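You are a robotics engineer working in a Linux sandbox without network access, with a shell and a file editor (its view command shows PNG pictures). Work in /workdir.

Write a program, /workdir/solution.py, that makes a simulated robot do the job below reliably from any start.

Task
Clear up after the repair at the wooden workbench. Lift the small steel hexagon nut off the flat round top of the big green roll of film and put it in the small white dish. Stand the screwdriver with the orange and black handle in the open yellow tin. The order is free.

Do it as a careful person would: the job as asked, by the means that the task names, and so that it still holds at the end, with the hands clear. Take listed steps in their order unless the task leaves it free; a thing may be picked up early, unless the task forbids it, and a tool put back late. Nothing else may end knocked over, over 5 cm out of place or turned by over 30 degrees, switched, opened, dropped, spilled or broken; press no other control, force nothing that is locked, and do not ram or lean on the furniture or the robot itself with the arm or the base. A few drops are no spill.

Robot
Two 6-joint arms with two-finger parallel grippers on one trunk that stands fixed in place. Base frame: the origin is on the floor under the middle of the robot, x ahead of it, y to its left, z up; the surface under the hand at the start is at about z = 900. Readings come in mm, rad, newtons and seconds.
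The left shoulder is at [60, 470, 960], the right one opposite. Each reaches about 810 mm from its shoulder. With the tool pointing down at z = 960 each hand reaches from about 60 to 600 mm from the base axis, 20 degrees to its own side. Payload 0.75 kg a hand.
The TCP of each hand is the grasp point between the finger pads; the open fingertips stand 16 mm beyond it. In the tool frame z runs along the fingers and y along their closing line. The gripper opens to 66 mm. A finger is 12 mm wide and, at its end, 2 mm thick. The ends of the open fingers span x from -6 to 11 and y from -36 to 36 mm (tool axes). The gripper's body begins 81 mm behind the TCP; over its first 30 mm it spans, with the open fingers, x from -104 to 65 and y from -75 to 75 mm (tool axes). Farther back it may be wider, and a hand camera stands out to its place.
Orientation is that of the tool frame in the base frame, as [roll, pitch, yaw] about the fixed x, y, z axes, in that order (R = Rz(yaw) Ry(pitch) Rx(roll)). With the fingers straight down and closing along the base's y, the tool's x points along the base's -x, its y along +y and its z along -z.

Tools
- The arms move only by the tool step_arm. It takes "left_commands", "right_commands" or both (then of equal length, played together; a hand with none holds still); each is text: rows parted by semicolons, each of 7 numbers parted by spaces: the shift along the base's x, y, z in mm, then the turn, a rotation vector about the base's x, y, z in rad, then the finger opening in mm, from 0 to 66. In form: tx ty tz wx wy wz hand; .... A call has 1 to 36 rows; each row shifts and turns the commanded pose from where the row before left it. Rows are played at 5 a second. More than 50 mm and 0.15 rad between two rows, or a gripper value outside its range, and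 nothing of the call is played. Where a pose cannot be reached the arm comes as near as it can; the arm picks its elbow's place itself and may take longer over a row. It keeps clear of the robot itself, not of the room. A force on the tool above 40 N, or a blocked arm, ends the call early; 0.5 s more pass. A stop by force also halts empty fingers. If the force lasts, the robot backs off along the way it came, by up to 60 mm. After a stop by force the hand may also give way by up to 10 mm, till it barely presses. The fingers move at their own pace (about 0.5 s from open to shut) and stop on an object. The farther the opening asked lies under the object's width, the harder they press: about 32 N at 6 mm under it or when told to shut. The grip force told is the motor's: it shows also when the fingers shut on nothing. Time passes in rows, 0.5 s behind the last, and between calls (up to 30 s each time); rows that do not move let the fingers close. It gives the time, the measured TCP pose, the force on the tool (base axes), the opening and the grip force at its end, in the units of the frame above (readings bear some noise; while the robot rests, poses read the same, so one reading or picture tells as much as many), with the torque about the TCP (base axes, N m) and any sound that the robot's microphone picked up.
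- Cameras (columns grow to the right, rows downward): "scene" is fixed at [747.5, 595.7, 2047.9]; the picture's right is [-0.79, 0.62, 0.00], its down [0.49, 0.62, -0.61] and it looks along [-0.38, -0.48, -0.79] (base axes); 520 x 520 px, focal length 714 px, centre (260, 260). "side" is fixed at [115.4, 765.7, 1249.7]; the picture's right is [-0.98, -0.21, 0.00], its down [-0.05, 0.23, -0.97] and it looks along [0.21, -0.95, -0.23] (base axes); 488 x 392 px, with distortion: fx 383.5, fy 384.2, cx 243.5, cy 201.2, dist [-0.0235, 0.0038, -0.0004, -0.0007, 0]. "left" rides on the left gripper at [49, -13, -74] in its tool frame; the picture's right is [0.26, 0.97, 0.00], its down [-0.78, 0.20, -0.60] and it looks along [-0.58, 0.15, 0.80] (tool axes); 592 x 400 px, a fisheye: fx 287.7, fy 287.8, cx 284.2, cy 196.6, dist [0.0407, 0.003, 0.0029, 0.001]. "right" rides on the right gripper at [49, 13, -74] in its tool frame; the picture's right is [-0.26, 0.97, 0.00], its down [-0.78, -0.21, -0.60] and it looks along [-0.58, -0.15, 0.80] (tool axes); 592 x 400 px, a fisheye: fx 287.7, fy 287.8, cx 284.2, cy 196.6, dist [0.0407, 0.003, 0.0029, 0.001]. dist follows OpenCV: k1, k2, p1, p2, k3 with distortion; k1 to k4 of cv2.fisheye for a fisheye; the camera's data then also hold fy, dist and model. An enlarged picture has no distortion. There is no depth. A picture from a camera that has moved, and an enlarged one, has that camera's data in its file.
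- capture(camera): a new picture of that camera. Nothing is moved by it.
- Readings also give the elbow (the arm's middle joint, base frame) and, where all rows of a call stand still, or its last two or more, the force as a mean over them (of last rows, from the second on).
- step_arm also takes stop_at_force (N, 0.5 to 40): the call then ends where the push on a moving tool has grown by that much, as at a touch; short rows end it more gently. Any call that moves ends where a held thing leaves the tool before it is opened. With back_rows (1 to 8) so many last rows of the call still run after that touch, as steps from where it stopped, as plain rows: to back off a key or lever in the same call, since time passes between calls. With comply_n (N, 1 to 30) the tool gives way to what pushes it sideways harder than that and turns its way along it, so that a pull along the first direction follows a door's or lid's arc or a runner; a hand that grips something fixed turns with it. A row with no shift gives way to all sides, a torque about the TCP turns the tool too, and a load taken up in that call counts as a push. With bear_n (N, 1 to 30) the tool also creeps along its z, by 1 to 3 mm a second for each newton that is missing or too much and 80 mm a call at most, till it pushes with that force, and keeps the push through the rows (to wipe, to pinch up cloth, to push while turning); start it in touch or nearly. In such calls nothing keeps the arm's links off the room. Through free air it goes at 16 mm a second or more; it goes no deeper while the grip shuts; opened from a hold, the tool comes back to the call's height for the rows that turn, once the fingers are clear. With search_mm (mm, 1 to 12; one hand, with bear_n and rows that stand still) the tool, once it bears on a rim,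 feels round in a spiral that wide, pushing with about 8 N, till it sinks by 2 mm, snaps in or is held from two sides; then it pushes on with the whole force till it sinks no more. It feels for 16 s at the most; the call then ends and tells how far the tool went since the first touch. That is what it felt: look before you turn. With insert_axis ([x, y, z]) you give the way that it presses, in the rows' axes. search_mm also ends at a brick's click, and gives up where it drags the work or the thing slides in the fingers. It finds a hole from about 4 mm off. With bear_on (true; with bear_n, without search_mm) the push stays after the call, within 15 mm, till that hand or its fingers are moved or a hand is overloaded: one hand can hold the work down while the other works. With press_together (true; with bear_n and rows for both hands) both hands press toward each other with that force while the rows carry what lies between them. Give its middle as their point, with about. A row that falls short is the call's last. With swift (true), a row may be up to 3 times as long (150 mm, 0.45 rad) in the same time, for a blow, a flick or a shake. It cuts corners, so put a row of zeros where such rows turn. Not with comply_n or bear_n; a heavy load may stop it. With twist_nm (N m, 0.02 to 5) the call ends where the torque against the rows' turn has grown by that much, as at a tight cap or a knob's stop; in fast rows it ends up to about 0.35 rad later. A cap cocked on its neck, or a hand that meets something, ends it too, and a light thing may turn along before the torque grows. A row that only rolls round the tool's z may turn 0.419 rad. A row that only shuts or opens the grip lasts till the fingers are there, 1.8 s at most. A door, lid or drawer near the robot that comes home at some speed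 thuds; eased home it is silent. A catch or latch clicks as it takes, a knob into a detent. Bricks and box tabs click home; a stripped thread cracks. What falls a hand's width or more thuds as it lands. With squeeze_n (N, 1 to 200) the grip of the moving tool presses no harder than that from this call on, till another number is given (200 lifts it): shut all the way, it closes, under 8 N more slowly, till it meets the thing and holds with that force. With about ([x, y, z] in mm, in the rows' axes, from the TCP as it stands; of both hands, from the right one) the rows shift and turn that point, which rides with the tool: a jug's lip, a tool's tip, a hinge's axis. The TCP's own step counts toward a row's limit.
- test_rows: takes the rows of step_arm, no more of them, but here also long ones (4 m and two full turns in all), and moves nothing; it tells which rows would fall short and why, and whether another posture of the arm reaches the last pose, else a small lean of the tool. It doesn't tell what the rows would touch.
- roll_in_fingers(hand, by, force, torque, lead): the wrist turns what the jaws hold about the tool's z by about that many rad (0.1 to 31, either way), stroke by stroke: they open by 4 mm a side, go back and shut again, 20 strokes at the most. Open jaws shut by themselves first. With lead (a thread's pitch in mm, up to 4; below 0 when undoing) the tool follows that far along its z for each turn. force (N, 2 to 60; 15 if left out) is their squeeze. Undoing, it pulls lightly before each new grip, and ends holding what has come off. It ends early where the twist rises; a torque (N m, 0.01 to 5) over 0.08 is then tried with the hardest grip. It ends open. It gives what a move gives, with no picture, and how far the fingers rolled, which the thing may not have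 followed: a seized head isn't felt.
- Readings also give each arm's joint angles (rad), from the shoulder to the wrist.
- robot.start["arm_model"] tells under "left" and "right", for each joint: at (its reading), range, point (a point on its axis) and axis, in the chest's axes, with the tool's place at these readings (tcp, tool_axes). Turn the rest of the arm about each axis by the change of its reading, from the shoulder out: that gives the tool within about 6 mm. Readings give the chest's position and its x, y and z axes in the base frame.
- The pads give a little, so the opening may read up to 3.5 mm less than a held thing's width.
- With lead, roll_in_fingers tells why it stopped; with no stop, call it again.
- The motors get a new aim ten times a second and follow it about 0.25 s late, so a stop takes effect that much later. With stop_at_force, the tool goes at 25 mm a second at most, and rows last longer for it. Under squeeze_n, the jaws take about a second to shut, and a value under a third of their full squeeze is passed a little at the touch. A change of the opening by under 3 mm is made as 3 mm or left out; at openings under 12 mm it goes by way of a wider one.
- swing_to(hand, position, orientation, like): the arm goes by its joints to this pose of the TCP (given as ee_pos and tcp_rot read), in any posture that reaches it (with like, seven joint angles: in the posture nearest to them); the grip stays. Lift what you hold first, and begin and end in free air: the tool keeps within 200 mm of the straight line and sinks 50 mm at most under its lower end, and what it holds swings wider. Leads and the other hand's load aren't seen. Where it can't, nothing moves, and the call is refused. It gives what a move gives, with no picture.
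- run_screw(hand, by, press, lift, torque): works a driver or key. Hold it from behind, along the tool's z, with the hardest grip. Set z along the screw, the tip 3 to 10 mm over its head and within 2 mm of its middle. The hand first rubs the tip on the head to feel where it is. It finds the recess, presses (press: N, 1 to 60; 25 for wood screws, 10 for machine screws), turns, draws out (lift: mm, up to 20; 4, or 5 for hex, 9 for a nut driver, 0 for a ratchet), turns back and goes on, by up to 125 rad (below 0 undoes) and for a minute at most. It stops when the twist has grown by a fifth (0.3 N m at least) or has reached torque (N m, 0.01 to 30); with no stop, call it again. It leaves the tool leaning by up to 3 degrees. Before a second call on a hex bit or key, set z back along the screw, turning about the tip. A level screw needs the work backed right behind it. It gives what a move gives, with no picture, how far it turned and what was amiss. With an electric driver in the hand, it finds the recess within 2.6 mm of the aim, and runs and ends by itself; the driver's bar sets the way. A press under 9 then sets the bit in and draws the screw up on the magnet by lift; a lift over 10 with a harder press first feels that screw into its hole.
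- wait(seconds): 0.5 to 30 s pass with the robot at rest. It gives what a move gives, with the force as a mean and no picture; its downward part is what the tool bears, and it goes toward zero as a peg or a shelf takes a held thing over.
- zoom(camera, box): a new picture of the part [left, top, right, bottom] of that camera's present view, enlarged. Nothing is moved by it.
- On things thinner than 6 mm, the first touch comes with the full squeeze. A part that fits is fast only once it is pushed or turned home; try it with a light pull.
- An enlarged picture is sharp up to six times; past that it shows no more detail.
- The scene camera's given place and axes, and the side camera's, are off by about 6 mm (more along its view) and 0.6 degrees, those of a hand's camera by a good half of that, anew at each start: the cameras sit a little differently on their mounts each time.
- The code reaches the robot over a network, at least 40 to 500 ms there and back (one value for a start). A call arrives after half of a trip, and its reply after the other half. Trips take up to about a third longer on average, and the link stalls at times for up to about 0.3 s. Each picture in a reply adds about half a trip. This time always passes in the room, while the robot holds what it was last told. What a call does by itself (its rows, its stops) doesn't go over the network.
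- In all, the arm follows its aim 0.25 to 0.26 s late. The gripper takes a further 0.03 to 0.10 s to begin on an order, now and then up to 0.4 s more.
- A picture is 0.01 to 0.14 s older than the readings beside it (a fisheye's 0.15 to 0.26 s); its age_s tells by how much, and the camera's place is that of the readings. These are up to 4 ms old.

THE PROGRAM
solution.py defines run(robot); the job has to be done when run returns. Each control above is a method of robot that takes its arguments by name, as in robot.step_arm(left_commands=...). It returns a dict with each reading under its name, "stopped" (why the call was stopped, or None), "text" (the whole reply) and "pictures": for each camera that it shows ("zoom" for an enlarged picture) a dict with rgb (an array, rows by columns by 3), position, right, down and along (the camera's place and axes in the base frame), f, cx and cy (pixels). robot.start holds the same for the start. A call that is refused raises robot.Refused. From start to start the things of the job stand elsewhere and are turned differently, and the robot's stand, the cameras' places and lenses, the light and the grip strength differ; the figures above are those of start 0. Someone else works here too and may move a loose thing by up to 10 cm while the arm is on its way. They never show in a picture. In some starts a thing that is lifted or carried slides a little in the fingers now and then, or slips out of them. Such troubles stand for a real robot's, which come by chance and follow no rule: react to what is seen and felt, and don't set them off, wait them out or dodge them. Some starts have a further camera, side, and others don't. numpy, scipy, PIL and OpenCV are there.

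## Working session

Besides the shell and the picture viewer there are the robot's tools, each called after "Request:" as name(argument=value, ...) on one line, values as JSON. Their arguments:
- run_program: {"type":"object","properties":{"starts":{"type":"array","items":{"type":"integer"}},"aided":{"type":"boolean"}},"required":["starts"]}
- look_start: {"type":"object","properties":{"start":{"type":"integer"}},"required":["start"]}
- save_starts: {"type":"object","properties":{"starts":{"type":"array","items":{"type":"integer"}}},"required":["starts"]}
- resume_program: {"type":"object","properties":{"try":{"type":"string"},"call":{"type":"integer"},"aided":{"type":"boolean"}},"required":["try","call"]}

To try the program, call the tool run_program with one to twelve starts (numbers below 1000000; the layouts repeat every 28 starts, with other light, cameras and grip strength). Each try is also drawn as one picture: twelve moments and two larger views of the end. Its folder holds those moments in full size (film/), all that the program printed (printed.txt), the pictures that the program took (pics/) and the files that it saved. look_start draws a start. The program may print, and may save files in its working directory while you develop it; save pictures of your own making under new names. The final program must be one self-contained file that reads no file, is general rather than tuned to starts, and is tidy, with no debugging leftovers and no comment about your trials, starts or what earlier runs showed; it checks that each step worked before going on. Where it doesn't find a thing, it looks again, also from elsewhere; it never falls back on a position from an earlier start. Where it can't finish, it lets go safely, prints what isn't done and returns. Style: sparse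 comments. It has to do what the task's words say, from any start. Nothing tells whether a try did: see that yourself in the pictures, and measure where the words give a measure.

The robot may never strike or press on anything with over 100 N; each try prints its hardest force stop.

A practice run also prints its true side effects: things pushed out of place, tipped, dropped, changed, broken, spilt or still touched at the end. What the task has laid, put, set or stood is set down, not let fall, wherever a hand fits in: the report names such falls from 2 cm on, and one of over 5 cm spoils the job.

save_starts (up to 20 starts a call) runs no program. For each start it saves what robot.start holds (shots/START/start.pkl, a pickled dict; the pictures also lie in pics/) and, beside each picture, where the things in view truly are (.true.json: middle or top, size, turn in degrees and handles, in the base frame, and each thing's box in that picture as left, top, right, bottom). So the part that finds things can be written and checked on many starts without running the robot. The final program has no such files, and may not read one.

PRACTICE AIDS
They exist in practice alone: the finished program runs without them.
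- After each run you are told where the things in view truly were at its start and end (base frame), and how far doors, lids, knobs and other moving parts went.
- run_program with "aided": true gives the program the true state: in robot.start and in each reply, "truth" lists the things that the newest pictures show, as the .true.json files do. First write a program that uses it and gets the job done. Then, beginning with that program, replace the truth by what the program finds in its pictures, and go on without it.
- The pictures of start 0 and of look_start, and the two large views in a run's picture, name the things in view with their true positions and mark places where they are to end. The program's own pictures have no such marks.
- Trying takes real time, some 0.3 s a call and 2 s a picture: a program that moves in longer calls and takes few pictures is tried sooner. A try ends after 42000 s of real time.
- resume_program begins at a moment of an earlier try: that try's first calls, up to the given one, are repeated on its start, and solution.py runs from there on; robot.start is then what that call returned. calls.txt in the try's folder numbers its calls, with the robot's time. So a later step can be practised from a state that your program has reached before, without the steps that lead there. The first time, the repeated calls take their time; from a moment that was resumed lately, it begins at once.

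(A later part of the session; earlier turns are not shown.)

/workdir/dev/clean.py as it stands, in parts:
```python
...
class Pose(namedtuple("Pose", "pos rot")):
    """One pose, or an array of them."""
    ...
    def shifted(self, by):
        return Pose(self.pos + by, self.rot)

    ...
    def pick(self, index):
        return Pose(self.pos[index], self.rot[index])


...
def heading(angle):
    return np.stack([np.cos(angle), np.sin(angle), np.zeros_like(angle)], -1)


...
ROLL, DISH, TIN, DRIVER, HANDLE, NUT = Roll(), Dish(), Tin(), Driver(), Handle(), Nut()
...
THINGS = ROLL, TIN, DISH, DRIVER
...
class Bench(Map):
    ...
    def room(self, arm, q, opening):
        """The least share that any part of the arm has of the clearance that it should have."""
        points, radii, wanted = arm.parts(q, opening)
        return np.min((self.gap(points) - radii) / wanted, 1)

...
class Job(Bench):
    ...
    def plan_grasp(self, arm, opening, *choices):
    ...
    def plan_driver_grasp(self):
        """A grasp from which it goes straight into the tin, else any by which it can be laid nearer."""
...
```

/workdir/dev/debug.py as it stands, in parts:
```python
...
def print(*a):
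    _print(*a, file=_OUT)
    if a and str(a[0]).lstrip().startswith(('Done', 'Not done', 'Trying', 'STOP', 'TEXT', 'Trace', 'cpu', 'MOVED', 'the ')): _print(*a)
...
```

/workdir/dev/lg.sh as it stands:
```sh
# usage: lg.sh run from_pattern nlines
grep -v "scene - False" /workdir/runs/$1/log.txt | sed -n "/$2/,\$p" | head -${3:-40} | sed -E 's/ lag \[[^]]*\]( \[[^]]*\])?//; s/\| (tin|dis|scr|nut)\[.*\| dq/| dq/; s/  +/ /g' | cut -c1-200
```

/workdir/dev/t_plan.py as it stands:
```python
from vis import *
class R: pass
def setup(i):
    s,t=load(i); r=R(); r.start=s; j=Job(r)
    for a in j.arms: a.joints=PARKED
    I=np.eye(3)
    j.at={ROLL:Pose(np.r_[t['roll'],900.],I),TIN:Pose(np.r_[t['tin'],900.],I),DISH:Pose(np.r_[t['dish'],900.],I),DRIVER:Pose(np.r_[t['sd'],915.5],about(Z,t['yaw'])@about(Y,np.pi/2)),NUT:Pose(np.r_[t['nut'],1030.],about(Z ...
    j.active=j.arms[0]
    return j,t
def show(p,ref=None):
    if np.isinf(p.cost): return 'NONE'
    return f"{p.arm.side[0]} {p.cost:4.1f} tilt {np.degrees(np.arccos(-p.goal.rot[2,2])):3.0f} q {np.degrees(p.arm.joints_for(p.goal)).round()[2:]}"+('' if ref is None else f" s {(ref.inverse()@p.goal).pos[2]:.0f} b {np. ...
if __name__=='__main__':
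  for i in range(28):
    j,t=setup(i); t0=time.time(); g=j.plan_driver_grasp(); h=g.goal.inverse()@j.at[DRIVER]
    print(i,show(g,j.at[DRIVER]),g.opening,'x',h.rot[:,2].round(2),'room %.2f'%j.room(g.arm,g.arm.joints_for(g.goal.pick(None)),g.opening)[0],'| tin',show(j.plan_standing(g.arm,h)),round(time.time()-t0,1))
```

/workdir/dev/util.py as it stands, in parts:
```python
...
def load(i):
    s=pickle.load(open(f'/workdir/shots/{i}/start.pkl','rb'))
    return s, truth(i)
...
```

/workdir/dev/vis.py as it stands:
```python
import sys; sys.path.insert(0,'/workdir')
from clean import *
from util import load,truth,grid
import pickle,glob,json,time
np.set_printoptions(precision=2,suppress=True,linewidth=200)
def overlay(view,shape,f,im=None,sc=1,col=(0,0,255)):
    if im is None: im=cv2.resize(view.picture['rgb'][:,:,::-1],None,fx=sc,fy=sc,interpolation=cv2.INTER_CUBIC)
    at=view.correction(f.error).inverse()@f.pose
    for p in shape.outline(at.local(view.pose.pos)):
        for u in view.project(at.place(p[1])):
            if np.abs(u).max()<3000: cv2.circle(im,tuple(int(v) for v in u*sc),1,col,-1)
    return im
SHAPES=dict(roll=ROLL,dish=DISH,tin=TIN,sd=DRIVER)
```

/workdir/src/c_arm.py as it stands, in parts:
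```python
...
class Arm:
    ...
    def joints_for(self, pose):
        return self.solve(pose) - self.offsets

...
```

```bash
cd /workdir; sh dev/lg.sh 021_start36 "take screwdriver" 13; echo; sh dev/lg.sh 021_start64 "take screwdriver" 75 | grep -v "tin True\|standing\|scene" ; echo;  sh dev/lg.sh 021_start92 "take screwdriver" 170 | grep -v "tin True\|standing F\|scene\|swing"
```

```text
take screwdriver right cost 22.0 z [ 16. 69. -70.] x [-43. 69. 58.] rel [-5.7 1.5 94.3]
[89.5] grip 28 -> 28.1
[93.3] swing right to [ 8. 45. 47. 43. 76. 70.] left [0.4 0.4 2.7] w 28.1
[93.3] #31 right screwdriver True | tin 0.87/0.53 scre 0.91/0.31 | dq [-0.5 -0.7 0.2 1.1 -1.5 -1.4] tcp [ 639.2 -257.2 992.4]
[96.5] move by [ 11.6 48.2 -51.1] x1 left [-3.6 -2.5 -4.5] w 28.1
[96.5] #33 right screwdriver True | tin 0.90/0.24 scre 0.88/0.24 | dq [-0.4 -0.6 0.1 1.1 -1.6 -1.4] tcp [ 647.3 -210.6 936.7]
[105.2] move by [ 9. 22.8 -16.6] x6 left [ 2.9 -1. 4.3] w 28.1
[105.2] #35 right screwdriver True | tin 1.00/0.17 scre 0.59/0.28 | dq [-0.4 -0.4 -0.1 1.2 -1.5 -1.5] tcp [ 659.5 -188.6 923.5]
[107.5] grip 0 -> 0.0
[109.4] grip 28 -> 27.6
Trying again: the fingers have missed the screwdriver
[112.0] move by [-19.4 -69.3 66.8] x1 left [ 0.6 2.5 -6.4] w 28.1
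[113.8] grip 66 -> 66.0

take screwdriver right cost 23.4 z [ 17. 70. -70.] x [-43. 69. 58.] rel [-6.3 1.5 94.3]
[81.5] grip 28 -> 28.0
[92.6] swing right to [ 8. 45. 46. 43. 76. 70.] left [-1.7 1. 1.9] w 28.0
[92.6] #23 right screwdriver True | tin 0.96/0.52 scre 0.97/0.30 | dq [-0.6 -0.2 -0.3 1.4 -1.8 -1.8] tcp [ 641.5 -258.1 992.6]
[95.4] move by [ 12.3 49.6 -51.4] x1 left [ 0. -4.3 -5.6] w 28.0
[95.4] #25 right screwdriver True | tin 1.00/0.21 scre 0.75/0.23 | dq [-0.5 -0.4 -0.1 1.3 -1.8 -1.7] tcp [ 653.6 -212.8 936.2]
[102.8] move by [ 4.9 24.6 -16.2] x6 left [ 1.3 -0.6 3.9] w 28.0
[102.8] #27 right screwdriver True | tin 0.93/0.17 scre 0.66/0.28 | dq [-0.6 -0.3 -0.2 1.3 -1.8 -1.7] tcp [ 659.9 -189. 923.3]
[104.7] grip 0 -> 0.0
[106.4] grip 28 -> 28.0
Trying again: the fingers have missed the screwdriver
[108.9] move by [-17.8 -70.6 66.2] x1 left [ 2. 2.1 -6. ] w 28.0
[110.5] grip 66 -> 66.0
[115.6] swing right to [ 19. 20. 49. 18. 90. 144.] left [ 0.5 -4.2 5.6] w 66.0
[118.0] swing right to [ 16. 27. 55. 31. 68. 133.] left [-1.3 3.3 0.3] w 66.0
[118.0] #31 right screwdriver True | film 0.91/0.21 tin 0.91/0.85 dish 0.83/1.00 scre 0.82/1.00 | dq [-0.7 -0.1 -0.9 1.3 -1.4 -1.4] tcp [ 599.2 -213.2 1101.6]
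take screwdriver right cost 26.6 z [ 15. 77. -62.] x [ 39. -63. -68.] rel [-10.1 -2. 90.5]
[119.8] grip 28 -> 28.0
[132.0] swing right to [ 7. 47. 47. 49. 76. -110.] left [-1. -0.7 -0.6] w 28.0
[132.0] #33 right screwdriver True | film 0.40/0.64 tin 0.84/0.21 scre 0.55/1.00 | dq [-0.8 0.1 -1. 1.2 -1.4 -1.6] tcp [ 646. -261.7 983.7]
[134.7] move by [ 12.3 55.7 -41.6] x1 left [-0.5 -3.1 -1.8] w 28.0
[134.7] #35 right screwdriver True | film 0.27/0.56 tin 1.00/0.12 scre 0.46/1.00 | dq [-0.8 0.1 -1. 1.2 -1.4 -1.5] tcp [ 657.8 -209.3 939.7]
[142.3] move by [ 5.3 26. -16.4] x6 left [2.9 1.1 3.5] w 28.0
[142.3] #37 right screwdriver False | film 0.21/0.56 scre 0.36/1.00 | dq [-0.8 0.1 -1. 1.2 -1.4 -1.6] tcp [ 665.9 -182.1 926.8]
Trying again: the screwdriver isn't where it was
[145.5] move by [-18.2 -77.9 58.7] x1 left [ 1.6 4. -6.3] w 28.0
[147.6] grip 66 -> 66.0
[153.2] swing right to [ 42. 19. 50. -20. 90. -141.] left [-2.1 0.3 6.3] w 66.0
[155.4] swing right to [ 50. 31. 50. -36. 72. -126.] left [ 1. -3. -3.9] w 66.0
[155.4] #41 right screwdriver True | film 0.98/0.82 tin 0.95/0.47 scre 0.97/1.00 | dq [-0.6 0.2 -0.9 1.4 -1.4 -1.8] tcp [ 529. -94.5 1095.6]
take screwdriver right cost 22.7 z [ 13. 77. -62.] x [ 40. -61. -68.] rel [-10.1 -2. 90.5]
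[157.3] grip 28 -> 28.0
[162.6] swing right to [ 6. 48. 43. 49. 79. -109.] left [-1.1 0.1 2.6] w 28.0
[162.6] #43 right screwdriver True | film 0.58/0.62 tin 0.89/0.21 scre 0.56/1.00 | dq [-0.6 0.3 -1. 1.5 -1.5 -2. ] tcp [ 648.7 -260.5 987.8]
[165.4] move by [ 10.1 54.6 -46.3] x1 left [-1. -3.5 -4.9] w 28.0
[165.4] #45 right screwdriver True | film 0.26/0.56 tin 1.00/0.11 scre 0.43/1.00 | dq [-0.7 0.2 -1. 1.5 -1.5 -2. ] tcp [ 658. -209.9 936.6]
[173.0] move by [ 5.9 27.4 -13.7] x6 left [1. 0.2 2.9] w 27.6
[173.0] #47 right screwdriver True | film 0.22/0.54 scre 0.42/1.00 | dq [-0.7 0.2 -0.9 1.5 -1.6 -2. ] tcp [ 665.2 -182.7 925.9]
[174.8] grip 0 -> 5.2
[177.4] move by [-15.2 -76.8 62.7] x1 left [ 0.7 3.5 -5.5] w 5.2
[177.4] #48 right - False | scre 0.40/0.60 film 0.55/0.18 tin 0.88/0.28 | dq [-0.7 0.2 -1. 1.5 -1.7 -2. ] tcp [ 651.3 -256.6 979.4]
 load s [-7.4 0.4 89.4] axis [ 37. 2. -93.] err [10.5 -4.3 0.5]
lay down
Trying again: there is no free place for the screwdriver
[177.4] #50 right - None | scre 0.27/0.60 | dq [-0.7 0.2 -1. 1.5 -1.7 -2. ] tcp [ 651.3 -256.6 979.4]
 load s [-7.4 0.4 89.4] axis [ 37. 2. -93.] err [10.5 -4.3 0.5]
Trying again: the screwdriver doesn't show in the fingers
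[177.4] #51 right - None | scre 0.27/0.60 | dq [-0.7 0.2 -1. 1.5 -1.7 -2. ] tcp [ 651.3 -256.6 979.4]
 load s [-7.4 0.4 89.4] axis [ 37. 2. -93.] err [10.5 -4.3 0.5]
Trying again: the screwdriver doesn't show in the fingers
[177.4] #52 right - None | scre 0.26/0.62 | dq [-0.7 0.2 -1. 1.5 -1.7 -2. ] tcp [ 651.3 -256.6 979.4]
 load s [-7.4 0.4 89.4] axis [ 37. 2. -93.] err [10.5 -4.3 0.5]
Trying again: the screwdriver doesn't show in the fingers
[177.4] #53 right - False | scre 0.34/0.60 film 0.54/0.18 tin 0.76/0.27 | dq [-0.7 0.2 -0.9 1.5 -1.6 -1.9] tcp [ 650.6 -256.4 979.1]
 load s [-2.2 3.2 89.1] axis [ 31. 3. -95.] err [ 9.9 -4.6 0.5]
lay down
Trying again: there is no free place for the screwdriver
[177.4] #55 right - False | scre 0.35/0.61 film 0.52/0.18 tin 0.84/0.27 | dq [-0.7 0.2 -0.9 1.5 -1.5 -1.9] tcp [ 650.4 -256.3 979. ]
 load s [-2.2 2.6 87.2] axis [ 31. 3. -95.] err [ 9.7 -5.4 1. ]
lay down
Trying again: there is no free place for the screwdriver
[177.4] #57 right - None | scre 0.33/0.47 | dq [-0.7 0.2 -0.8 1.5 -1.5 -1.9] tcp [ 650.3 -256.4 979. ]
 load s [-2.2 2.6 87.2] axis [ 31. 3. -95.] err [ 9.6 -5.5 1. ]
Trying again: the screwdriver doesn't show in the fingers
[177.4] #58 right - False | scre 0.40/0.58 film 0.52/0.18 tin 0.73/0.28 | dq [-0.7 0.2 -0.8 1.5 -1.5 -1.9] tcp [ 650.2 -256.3 979. ]
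 load s [-8.4 -0.4 85.3] axis [ 37. 2. -93.] err [ 9.8 -7.2 0.9]
lay down

take screwdriver right cost 21.0 z [ 22. 69. -69.] x [-47. 69. 54.] rel [-6.4 1.4 94.3]
[72.5] grip 28 -> 28.1
[76.5] #23 right screwdriver True | tin 0.91/0.51 scre 0.97/0.30 | dq [-0.6 -0.5 -0.1 1.4 -1.2 -1.4] tcp [ 635.2 -255.8 989. ]
[78.8] move by [ 14.7 46.6 -48.1] x1 left [-2.2 -3.6 -4.8] w 28.1
[78.8] #25 right screwdriver True | tin 1.00/0.20 scre 0.83/0.23 | dq [-0.6 -0.2 -0.5 1.4 -1.2 -1.5] tcp [ 648.3 -211.6 934.8]
[85.6] move by [ 8.8 23.8 -14.9] x6 left [ 2.5 -1.9 4.6] w 28.1
[85.6] #27 right screwdriver True | tin 0.93/0.17 scre 0.64/0.27 | dq [-0.6 -0.1 -0.6 1.5 -1.2 -1.5] tcp [ 659.8 -189.4 924.3]
[87.1] grip 0 -> 0.0
[89.1] grip 28 -> 27.8
Trying again: the fingers have missed the screwdriver
[91.5] move by [-23.5 -69.6 64.5] x1 left [ 1. 3.8 -6.7] w 28.1
[93.5] grip 66 -> 65.9
[100.6] #31 right screwdriver True | fing 0.86/1.00 film 0.94/0.21 tin 0.91/0.83 dish 0.78/1.00 scre 0.90/1.00 | dq [-0.6 -0.3 -0.4 1.5 -1.4 -1.4] tcp [ 601.7 -215.3 1100.2]
take screwdriver right cost 20.9 z [ 20. 77. -61.] x [ 44. -63. -64.] rel [-9.9 -2.4 90.5]
[102.2] grip 28 -> 28.1
[114.5] #33 right screwdriver True | film 0.54/0.63 tin 1.00/0.18 scre 0.59/1.00 | dq [-0.7 0. -0.7 1.4 -1.3 -1.5] tcp [ 647.1 -261.1 981.2]
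[116.9] move by [ 13.7 53.8 -40. ] x1 left [-1. -2.8 -1.8] w 28.1
[116.9] #35 right screwdriver True | film 0.25/0.57 scre 0.54/1.00 | dq [-0.7 0.1 -0.8 1.4 -1.3 -1.5] tcp [ 659.8 -209.7 939.6]
[123.8] move by [ 8.3 25.8 -16.8] x6 left [ 2.2 -1.6 4.2] w 27.8
[123.8] #37 right screwdriver False | film 0.20/0.58 scre 0.37/1.00 | dq [-0.7 0.1 -0.8 1.4 -1.3 -1.6] tcp [ 670.3 -185.5 927. ]
Trying again: the screwdriver isn't where it was
[126.5] move by [-21.8 -75. 56.9] x1 left [ 0. 5.6 -7.9] w 28.1
[128.9] grip 66 -> 65.9
[137.0] #41 right screwdriver True | film 0.99/0.90 tin 0.93/0.68 dish 1.00/0.44 scre 0.98/1.00 | dq [-0.4 -0.4 -0.1 1.4 -1.6 -1.6] tcp [ 536.1 -129.6 1101.9]
take screwdriver right cost 28.9 z [ 17. 78. -61.] x [ 30. -63. -72.] rel [-10.2 -1.9 90.3]
[138.6] grip 28 -> 28.1
[143.8] #43 right screwdriver True | film 0.45/0.70 tin 0.77/0.24 scre 0.58/1.00 | dq [-0.5 -0.2 -0.3 1.3 -1.8 -1.8] tcp [ 653.3 -260.1 983. ]
[146.1] move by [ 11.1 54.3 -42.2] x1 left [ 0.6 -5. -3.9] w 28.1
[146.1] #45 right screwdriver True | film 0.20/0.66 tin 1.00/0.10 scre 0.52/1.00 | dq [-0.5 -0.2 -0.3 1.3 -1.8 -1.8] tcp [ 664.9 -210.3 936.7]
[153.0] move by [ 4.7 27.7 -14.2] x6 left [2.7 0.7 3.5] w 28.1
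[153.0] #47 right screwdriver False | film 0.13/0.64 scre 0.34/1.00 | dq [-0.5 -0.2 -0.3 1.3 -1.8 -1.8] tcp [ 672.4 -181.8 926. ]
Trying again: the screwdriver isn't where it was
[155.7] move by [-19.8 -78.3 57.3] x1 left [ 0.4 4.8 -6.5] w 28.1
[157.7] grip 66 -> 65.9
[166.0] #51 right screwdriver True | film 1.00/0.90 tin 0.92/0.67 dish 0.96/0.44 scre 0.97/1.00 | dq [-0.4 -0.3 -0.3 1.4 -1.7 -1.6] tcp [ 539. -128.4 1100.9]
take screwdriver right cost 27.9 z [ 17. 78. -60.] x [ 30. -62. -72.] rel [-10.2 -1.9 90.3]
[167.5] grip 28 -> 28.1
[172.7] #53 right screwdriver True | film 0.40/0.71 tin 0.86/0.23 scre 0.57/1.00 | dq [-0.5 -0.1 -0.4 1.3 -1.8 -1.7] tcp [ 655.5 -260.5 980.8]
[175.1] move by [ 9.6 55.2 -40.3] x1 left [ 0.6 -3. -1.5] w 28.1
[175.1] #55 right screwdriver True | film 0.21/0.66 tin 1.00/0.11 scre 0.55/1.00 | dq [-0.4 -0.1 -0.4 1.3 -1.8 -1.7] tcp [ 665.4 -207.7 938.9]
[182.1] move by [ 4.8 25.6 -16.7] x6 left [ 2.7 -0.6 3.9] w 28.1
[182.1] #57 right screwdriver True | film 0.13/0.66 scre 0.42/1.00 | dq [-0.5 -0.1 -0.4 1.3 -1.8 -1.7] tcp [ 673. -182.9 925.6]
[183.6] grip 0 -> 5.1
 STOP stopped in row 7 (right hand): the held thing left the tool; the commanded pose is now the measured one | ['left_contact_force: [1.1, -0.6, -0.2]', 'left_grip_force: 0.0', 'right_contact_force: 
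Trying again: the right arm was stopped: stopped in row 7 (right hand): the held thing left the tool; the commanded pose is now the measured one
[187.8] grip 66 -> 65.9
[196.4] #61 right screwdriver True | film 0.97/0.82 tin 1.00/0.58 dish 0.88/0.62 scre 1.00/1.00 | dq [-0.4 -0.1 -0.5 1.3 -1.7 -1.6] tcp [ 547.8 -140.4 1118.6]
take screwdriver right cost 18.5 z [ 16. 72. -68.] x [ 40. -67. -62.] rel [-9. -2.4 89.9]
[197.9] grip 28 -> 28.1
[202.5] #63 right screwdriver True | film 0.73/0.66 tin 1.00/0.18 scre 0.61/1.00 | dq [-0.3 -0.3 -0.4 0.8 -1.9 -1.4] tcp [ 651.9 -273.1 993.8]
[204.9] move by [ 9.8 48.8 -49.9] x1 left [ 1.1 -4.2 -1.1] w 28.1
[204.9] #65 right screwdriver True | film 0.28/0.67 scre 0.58/1.00 | dq [-0.2 -0.3 -0.4 0.8 -1.9 -1.4] tcp [ 662.7 -228.2 943.3]
[211.7] move by [ 4.1 25.4 -20. ] x6 left [ 3.1 -0. 4.4] w 28.1
[211.7] #67 right screwdriver True | film 0.23/0.69 scre 0.57/1.00 | dq [-0.2 -0.3 -0.4 0.8 -1.9 -1.4] tcp [ 669.7 -202.5 927.6]
[213.2] grip 0 -> 5.1
 STOP stopped in row 9 (right hand): the held thing left the tool; the commanded pose is now the measured one | ['left_contact_force: [0.6, -0.5, -0.6]', 'left_grip_force: 0.0', 'right_contact_force: 
Trying again: the right arm was stopped: stopped in row 9 (right hand): the held thing left the tool; the commanded pose is now the measured one
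[217.8] grip 66 -> 65.9
[225.2] #71 right screwdriver True | film 0.98/0.70 tin 1.00/0.81 scre 0.99/1.00 | dq [-0.2 -0.3 -0.3 1. -1.7 -1.4] tcp [ 534.9 -165. 1115.3]
take screwdriver right cost 13.5 z [ 20. 52. -83.] x [-20. 85. 48.] rel [-5. -1. 60.9]
[226.7] grip 28 -> 28.1
[238.2] #73 right screwdriver True | tin 0.80/0.52 scre 0.95/0.36 | dq [-0.2 -0.2 -0.3 1.1 -1.8 -1.3] tcp [ 640.6 -276.6 1006.4]
[240.5] move by [ 13.4 34. -61.1] x1 left [ 2. -4.6 3. ] w 28.1
[240.5] #75 right screwdriver True | tin 1.00/0.23 scre 0.79/0.33 | dq [-0.3 -0.3 -0.3 1.1 -1.7 -1.3] tcp [ 656.1 -248. 949.2]
[247.3] move by [ 3.9 21.3 -28.8] x6 left [ 2.5 -1.6 3.4] w 28.6
[247.3] #77 right screwdriver True | tin 1.00/0.19 scre 0.86/0.35 | dq [-0.3 -0.3 -0.3 1.2 -1.7 -1.3] tcp [ 662.5 -228.5 923.8]
[248.8] grip 0 -> 5.1
[251.2] move by [-22.9 -52.7 81.4] x1 left [ -1.8 4.5 -14.3] w 5.1
[251.2] #78 right - False | scre 1.00/0.20 tin 0.82/0.44 | dq [-0.3 -0.3 -0.3 1.2 -1.8 -1.2] tcp [ 638.7 -273.7 988.7]
 load s [-9. -2.9 61.8] axis [-87. 0. -49.] err [ 7.6 2.2 -0.4]
lay down
[260.8] #80 right - False | scre 1.00/0.20 tin 0.97/0.71 | dq [-0.3 -0.3 -0.2 1.3 -1.8 -1.2] tcp [ 434.3 -197.2 992.3]
 load s [-12.4 -3.9 61.4] axis [-88. 0. -48.] err [ 7.5 1.7 -1.2]
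[262.6] move by [ -1.2 -2.5 -43.9] x1 left [-2.1 -1. 0.8] w 5.1
[262.6] #81 right - False | scre 0.95/0.20 tin 0.96/0.29 | dq [-0.4 -0.2 -0.2 1.4 -1.8 -1.2] tcp [ 431.4 -201.2 948.3]
 load s [-16.2 -4.5 61. ] axis [-90. -0. -44.] err [ 7.5 1.2 -3.7]
[266.8] move by [ 0.8 0.9 -14.1] x4 left [ 0.9 -1.3 -0.6] w 5.1
[268.0] grip 31 -> 31.1
[270.2] move by [-18.1 43.3 89.3] x1 left [-0.1 -0.6 5.9] w 31.1
[272.2] grip 66 -> 65.9
[279.5] #85 right screwdriver True | film 1.00/0.15 tin 0.96/0.74 dish 0.87/0.70 scre 0.95/1.00 | dq [-0.3 -0.1 -0.4 1.2 -1.8 -1.2] tcp [ 425. -253. 1107.3]
take screwdriver right cost 0.3 z [ -4. 17. -99.] x [ 23. -96. -17.] rel [ -6.5 0. -55.7]
[281.3] grip 58 -> 58.1
[284.5] #87 right screwdriver True | film 0.85/0.35 tin 0.94/0.35 dish 0.56/1.00 scre 0.85/1.00 | dq [-0.5 -0.1 -0.3 1.2 -1.7 -1.2] tcp [ 465.5 -330.4 1028. ]
[287.0] move by [ -3.1 10.7 -76.3] x1 left [-0.6 -2.8 0.6] w 58.1
[287.0] #89 right screwdriver True | film 0.71/0.09 tin 0.88/0.18 dish 0.39/1.00 scre 0.80/1.00 | dq [-0.4 -0. -0.3 1.3 -1.7 -1.2] tcp [ 461.5 -322.1 951.5]
[288.8] move by [ -0.3 7.2 -29.4] x1 left [-0.6 -0.6 -0.8] w 58.1
[288.8] #91 right screwdriver True | film 0.75/0.08 tin 1.00/0.12 dish 0.33/1.00 scre 0.76/1.00 | dq [-0.4 -0.1 -0.3 1.3 -1.6 -1.2] tcp [ 460.5 -315.4 921.7]
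[290.9] grip 0 -> 31.9
[293.2] move by [ 4.6 -16.6 99.6] x1 left [-1. 3.4 -6.4] w 31.9
[293.2] #92 right - False | scre 0.83/0.86 dish 0.55/1.00 | dq [-0.4 -0.1 -0.3 1.3 -1.6 -1.2] tcp [ 464.1 -328.2 1014.2]
 load s [ -5.2 0.8 -56.6] axis [-97. 0. 24.] err [ 6.7 -0.4 -3.6]
 load s [ -4.8 1. -57.2] axis [-97. 0. 24.] err [10.2 1.4 0.8]
 load s [ -4.8 1. -57.4] axis [-97. 0. 25.] err [10.4 0.4 1.9]
[301.3] move by [ -7.8 3.3 -63.6] x1 left [-0.3 1.6 -3.9] w 31.9
 load s [ -4.9 1.1 -57.2] axis [-97. 0. 24.] err [11.3 0.5 2.9]
[303.4] move by [ -7.2 3. -52.5] x1 left [ 0.1 -1.2 2.4] w 31.9
 load s [ -5.1 1.1 -57.4] axis [-97. -1. 23.] err [10.5 1.4 2.4]
[306.0] move by [ -1.5 3.1 -17.3] x2 left [-0.4 0.2 1.1] w 31.9
[308.0] grip 66 -> 65.9
[310.2] move by [-77. -7.6 44.3] x1 left [1.4 2. 1.2] w 65.9
[311.2] grip 66 -> 65.9
 standing True ['0.90/1.00', '0.73/1.00', '0.00/1.00', '0.00/0.80'] [-40.9 25.7 -87.6]
Done: the screwdriver stands in the tin
cpu 12 clock 318.4
```

```bash
cd /workdir/dev && cat > t_shift.py <<'EOF'
from t_plan import *
import pickle
L=pickle.load(open('../runs/019_start36/log.pkl','rb'))
j,t=setup(8)
names={s.name:s for s in (*THINGS,NUT)}
e=L[21]
j.at={names[k]:Pose(*v) for k,v in e['at'].items()}
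arm=j.arms[1]; arm.offsets=e['offsets']; arm.mount=Pose(*e['mount'])
tin=j.at[TIN]
for d in (40,80,130):
  for a in range(90,300,30):
    j.at[TIN]=tin.shifted(d*heading(np.radians(a)))
    g=j.plan_driver_grasp(); print(d,a,show(g,j.at[DRIVER]), g.arm and 'room %.2f'%j.room(g.arm,g.arm.joints_for(g.goal.pick(None)),g.opening)[0])
del j.at[TIN]
for opening, places in ((58, [-80, -58, -38, -12]), (28, [20]),(28, [40]),(28, [55]),(28, [70])):
    g=j.plan_grasp(arm, opening, places, np.arange(-55, 51, 5), np.arange(-28,29,4), np.arange(-30, 31, 10), [0, 180]); print(places, show(g,j.at[DRIVER]))
EOF
python3 t_shift.py
```

```text
40 90 r 14.2 tilt  37 q [43. 29. 63. 86.] s 94 b -35 room 1.06
40 120 r 14.2 tilt  37 q [43. 29. 63. 86.] s 94 b -35 room 1.13
40 150 r 14.6 tilt  37 q [43. 29. 63. 86.] s 94 b -35 room 0.93
40 180 r 15.5 tilt  42 q [47. 36. 61. 70.] s 94 b -40 room 1.03
40 210 r 18.1 tilt  46 q [44. 43. 64. 68.] s 94 b -45 room 0.53
40 240 r 29.6 tilt  51 q [ 30.  44.  61. -58.] s 23 b -50 room 0.39
40 270 NONE None
80 90 r 13.2 tilt  34 q [ 46.  22.  60. 109.] s 94 b -30 room 1.39
80 120 r 13.2 tilt  34 q [ 46.  22.  60. 109.] s 94 b -30 room 1.39
80 150 r 13.2 tilt  34 q [ 46.  22.  60. 109.] s 94 b -30 room 1.39
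80 180 r 13.2 tilt  34 q [ 46.  22.  60. 109.] s 94 b -30 room 1.39
80 210 r 13.5 tilt  37 q [ 44.  29.  63. 105.] s 94 b -35 room 0.94
80 240 r 14.8 tilt  34 q [ 35.  19.  64. 124.] s 61 b -30 room 1.05
80 270 r 18.5 tilt  43 q [ 27.  29.  62. -60.] s 21 b -40 room 0.59
130 90 r 13.2 tilt  34 q [ 46.  22.  60. 109.] s 94 b -30 room 1.39
130 120 r 13.2 tilt  34 q [ 46.  22.  60. 109.] s 94 b -30 room 1.39
130 150 r 13.2 tilt  34 q [ 46.  22.  60. 109.] s 94 b -30 room 1.39
130 180 r 13.2 tilt  34 q [ 46.  22.  60. 109.] s 94 b -30 room 1.39
130 210 r 13.2 tilt  34 q [ 46.  22.  60. 109.] s 94 b -30 room 1.39
130 240 r 13.3 tilt  38 q [40. 26. 60. 98.] s 61 b -35 room 1.12
130 270 r 14.3 tilt  38 q [ 38.  26.  60. -61.] s 56 b -35 room 1.39
[-80, -58, -38, -12] r  7.2 tilt  44 q [ 37.  17.  48. 113.] s -1 b -35
[20] r  7.2 tilt  42 q [40. 21. 51. 99.] s 26 b -35
[40] r  7.0 tilt  38 q [ 44.  16.  52. 113.] s 46 b -30
[55] r  7.0 tilt  36 q [ 42.  18.  57. 112.] s 61 b -30
[70] r  7.1 tilt  36 q [ 47.  19.  55. 109.] s 76 b -30
```

```bash
cd /workdir/dev && cat t_moved.py; cat > t_shift2.py <<'EOF'
from t_plan import *
import pickle
L=pickle.load(open('../runs/019_start36/log.pkl','rb'))
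j,t=setup(8)
names={s.name:s for s in (*THINGS,NUT)}
e=L[21]
j.at={names[k]:Pose(*v) for k,v in e['at'].items()}
arm=j.arms[1]; arm.offsets=e['offsets']; arm.mount=Pose(*e['mount'])
tin=j.at[TIN]
for d in (0,38,100):
  for a in range(90,230,30) if d else [0]:
    j.at[TIN]=tin.shifted(d*heading(np.radians(a)))
    out=[]
    for opening, places in ((58, [-80, -58, -38, -12]), (28, [20]),(28, [40]),(28, [55]),(28, [70])):
        g=j.plan_grasp(arm, opening, places, np.arange(-55, 51, 5), np.arange(-28,29,4), np.arange(-30, 31, 10), [0, 180]); out.append('NONE' if not g.arm else '%.1f r%.2f y%.2f'%(g.cost,j.room(g.arm,g.arm.joints_for(g.goal.pick(None)),g.opening)[0],g.goal.rot[2,1]))
    print(d,a,*out,sep=' | ')
EOF
python3 t_shift2.py; grep -h "MOVED \(scr\|tin\|dish\|film\)" ../runs/0*/log.txt
```

```text
from vis import *
for run in sorted(sum([glob.glob('../runs/'+a) for a in sys.argv[1:]],[])):
    try: L=pickle.load(open(run+'/log.pkl','rb'))
    except Exception: continue
    out=[]; last={}
    for k,e in enumerate(L):
        T=e.get('truth') or {}
        for n in('nut','tea tin','oven dish','cross screwdriver'):
            if n not in T: continue
            p=np.array(T[n].get('centre') or T[n]['top'])
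            if n in last and norm(p-last[n])>12 and abs(p[2]-last[n][2])<3 or n in last and n=='nut' and p[2]<920 and last[n][2]>1000 and not e.get('load'):
                tcp=[x for x in L[:k+1] if 'reading' in x][-1]['reading'][0]
                out.append(f"#{k} {n} {last[n]}->{p} tcp dist {norm(tcp-last[n]):.0f}"+(f" from roll centre {(p-T['film roll']['centre'])[:2]}" if n=='nut' and 'film roll' in T else ''))
            last[n]=p
    print(run[8:],*out,sep='\n     ')
0 | 0 | NONE | NONE | NONE | NONE | NONE
38 | 90 | NONE | NONE | NONE | 14.9 r0.54 y-0.44 | 10.2 r0.57 y0.41
38 | 120 | NONE | NONE | 22.0 r0.33 y-0.50 | 13.7 r0.53 y-0.50 | 9.8 r0.65 y0.41
38 | 150 | NONE | 21.2 r0.33 y0.01 | 13.9 r0.47 y-0.00 | 11.7 r0.53 y-0.00 | 10.1 r0.59 y0.41
38 | 180 | 16.9 r0.38 y0.38 | 18.5 r0.47 y-0.22 | 14.5 r0.46 y-0.00 | 11.7 r0.52 y-0.00 | 11.3 r0.59 y-0.00
38 | 210 | 10.9 r0.62 y0.47 | 12.2 r0.53 y-0.13 | 17.2 r0.60 y0.14 | 15.9 r0.46 y0.11 | 14.2 r0.53 y0.00
100 | 90 | NONE | 9.0 r0.64 y0.44 | 7.1 r1.12 y0.43 | 7.0 r1.05 y0.34 | 7.1 r1.34 y0.34
100 | 120 | 9.7 r0.59 y0.41 | 7.2 r1.12 y0.49 | 7.0 r1.07 y0.41 | 7.0 r1.34 y0.34 | 7.1 r1.34 y0.34
100 | 150 | 8.1 r1.04 y0.47 | 7.2 r1.12 y0.49 | 7.0 r1.28 y0.41 | 7.0 r1.34 y0.34 | 7.1 r1.34 y0.34
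100 | 180 | 7.2 r1.04 y0.47 | 7.2 r1.12 y0.49 | 7.0 r1.28 y0.41 | 7.0 r1.34 y0.34 | 7.1 r1.34 y0.34
100 | 210 | 7.4 r1.04 y0.47 | 7.5 r1.12 y0.49 | 7.1 r1.12 y0.43 | 7.0 r1.34 y0.34 | 7.1 r1.34 y0.34
     MOVED screwdriver [ 548.9 -319.2  915.5] -> [ 311.9 -206.2  915.5]
     MOVED screwdriver [ 279.2 -204.6  915.5] -> [ 538.  -323.5  915.5]
     MOVED dish [295.8 263.5 900. ] -> [295.8 263.5 900. ]
     MOVED screwdriver [359.7 -75.3 914.2] -> [ 442.5 -126.3  915.5]
     MOVED screwdriver [486.2 -50.1 915.5] -> [ 486.2 -139.1  915.5]
```

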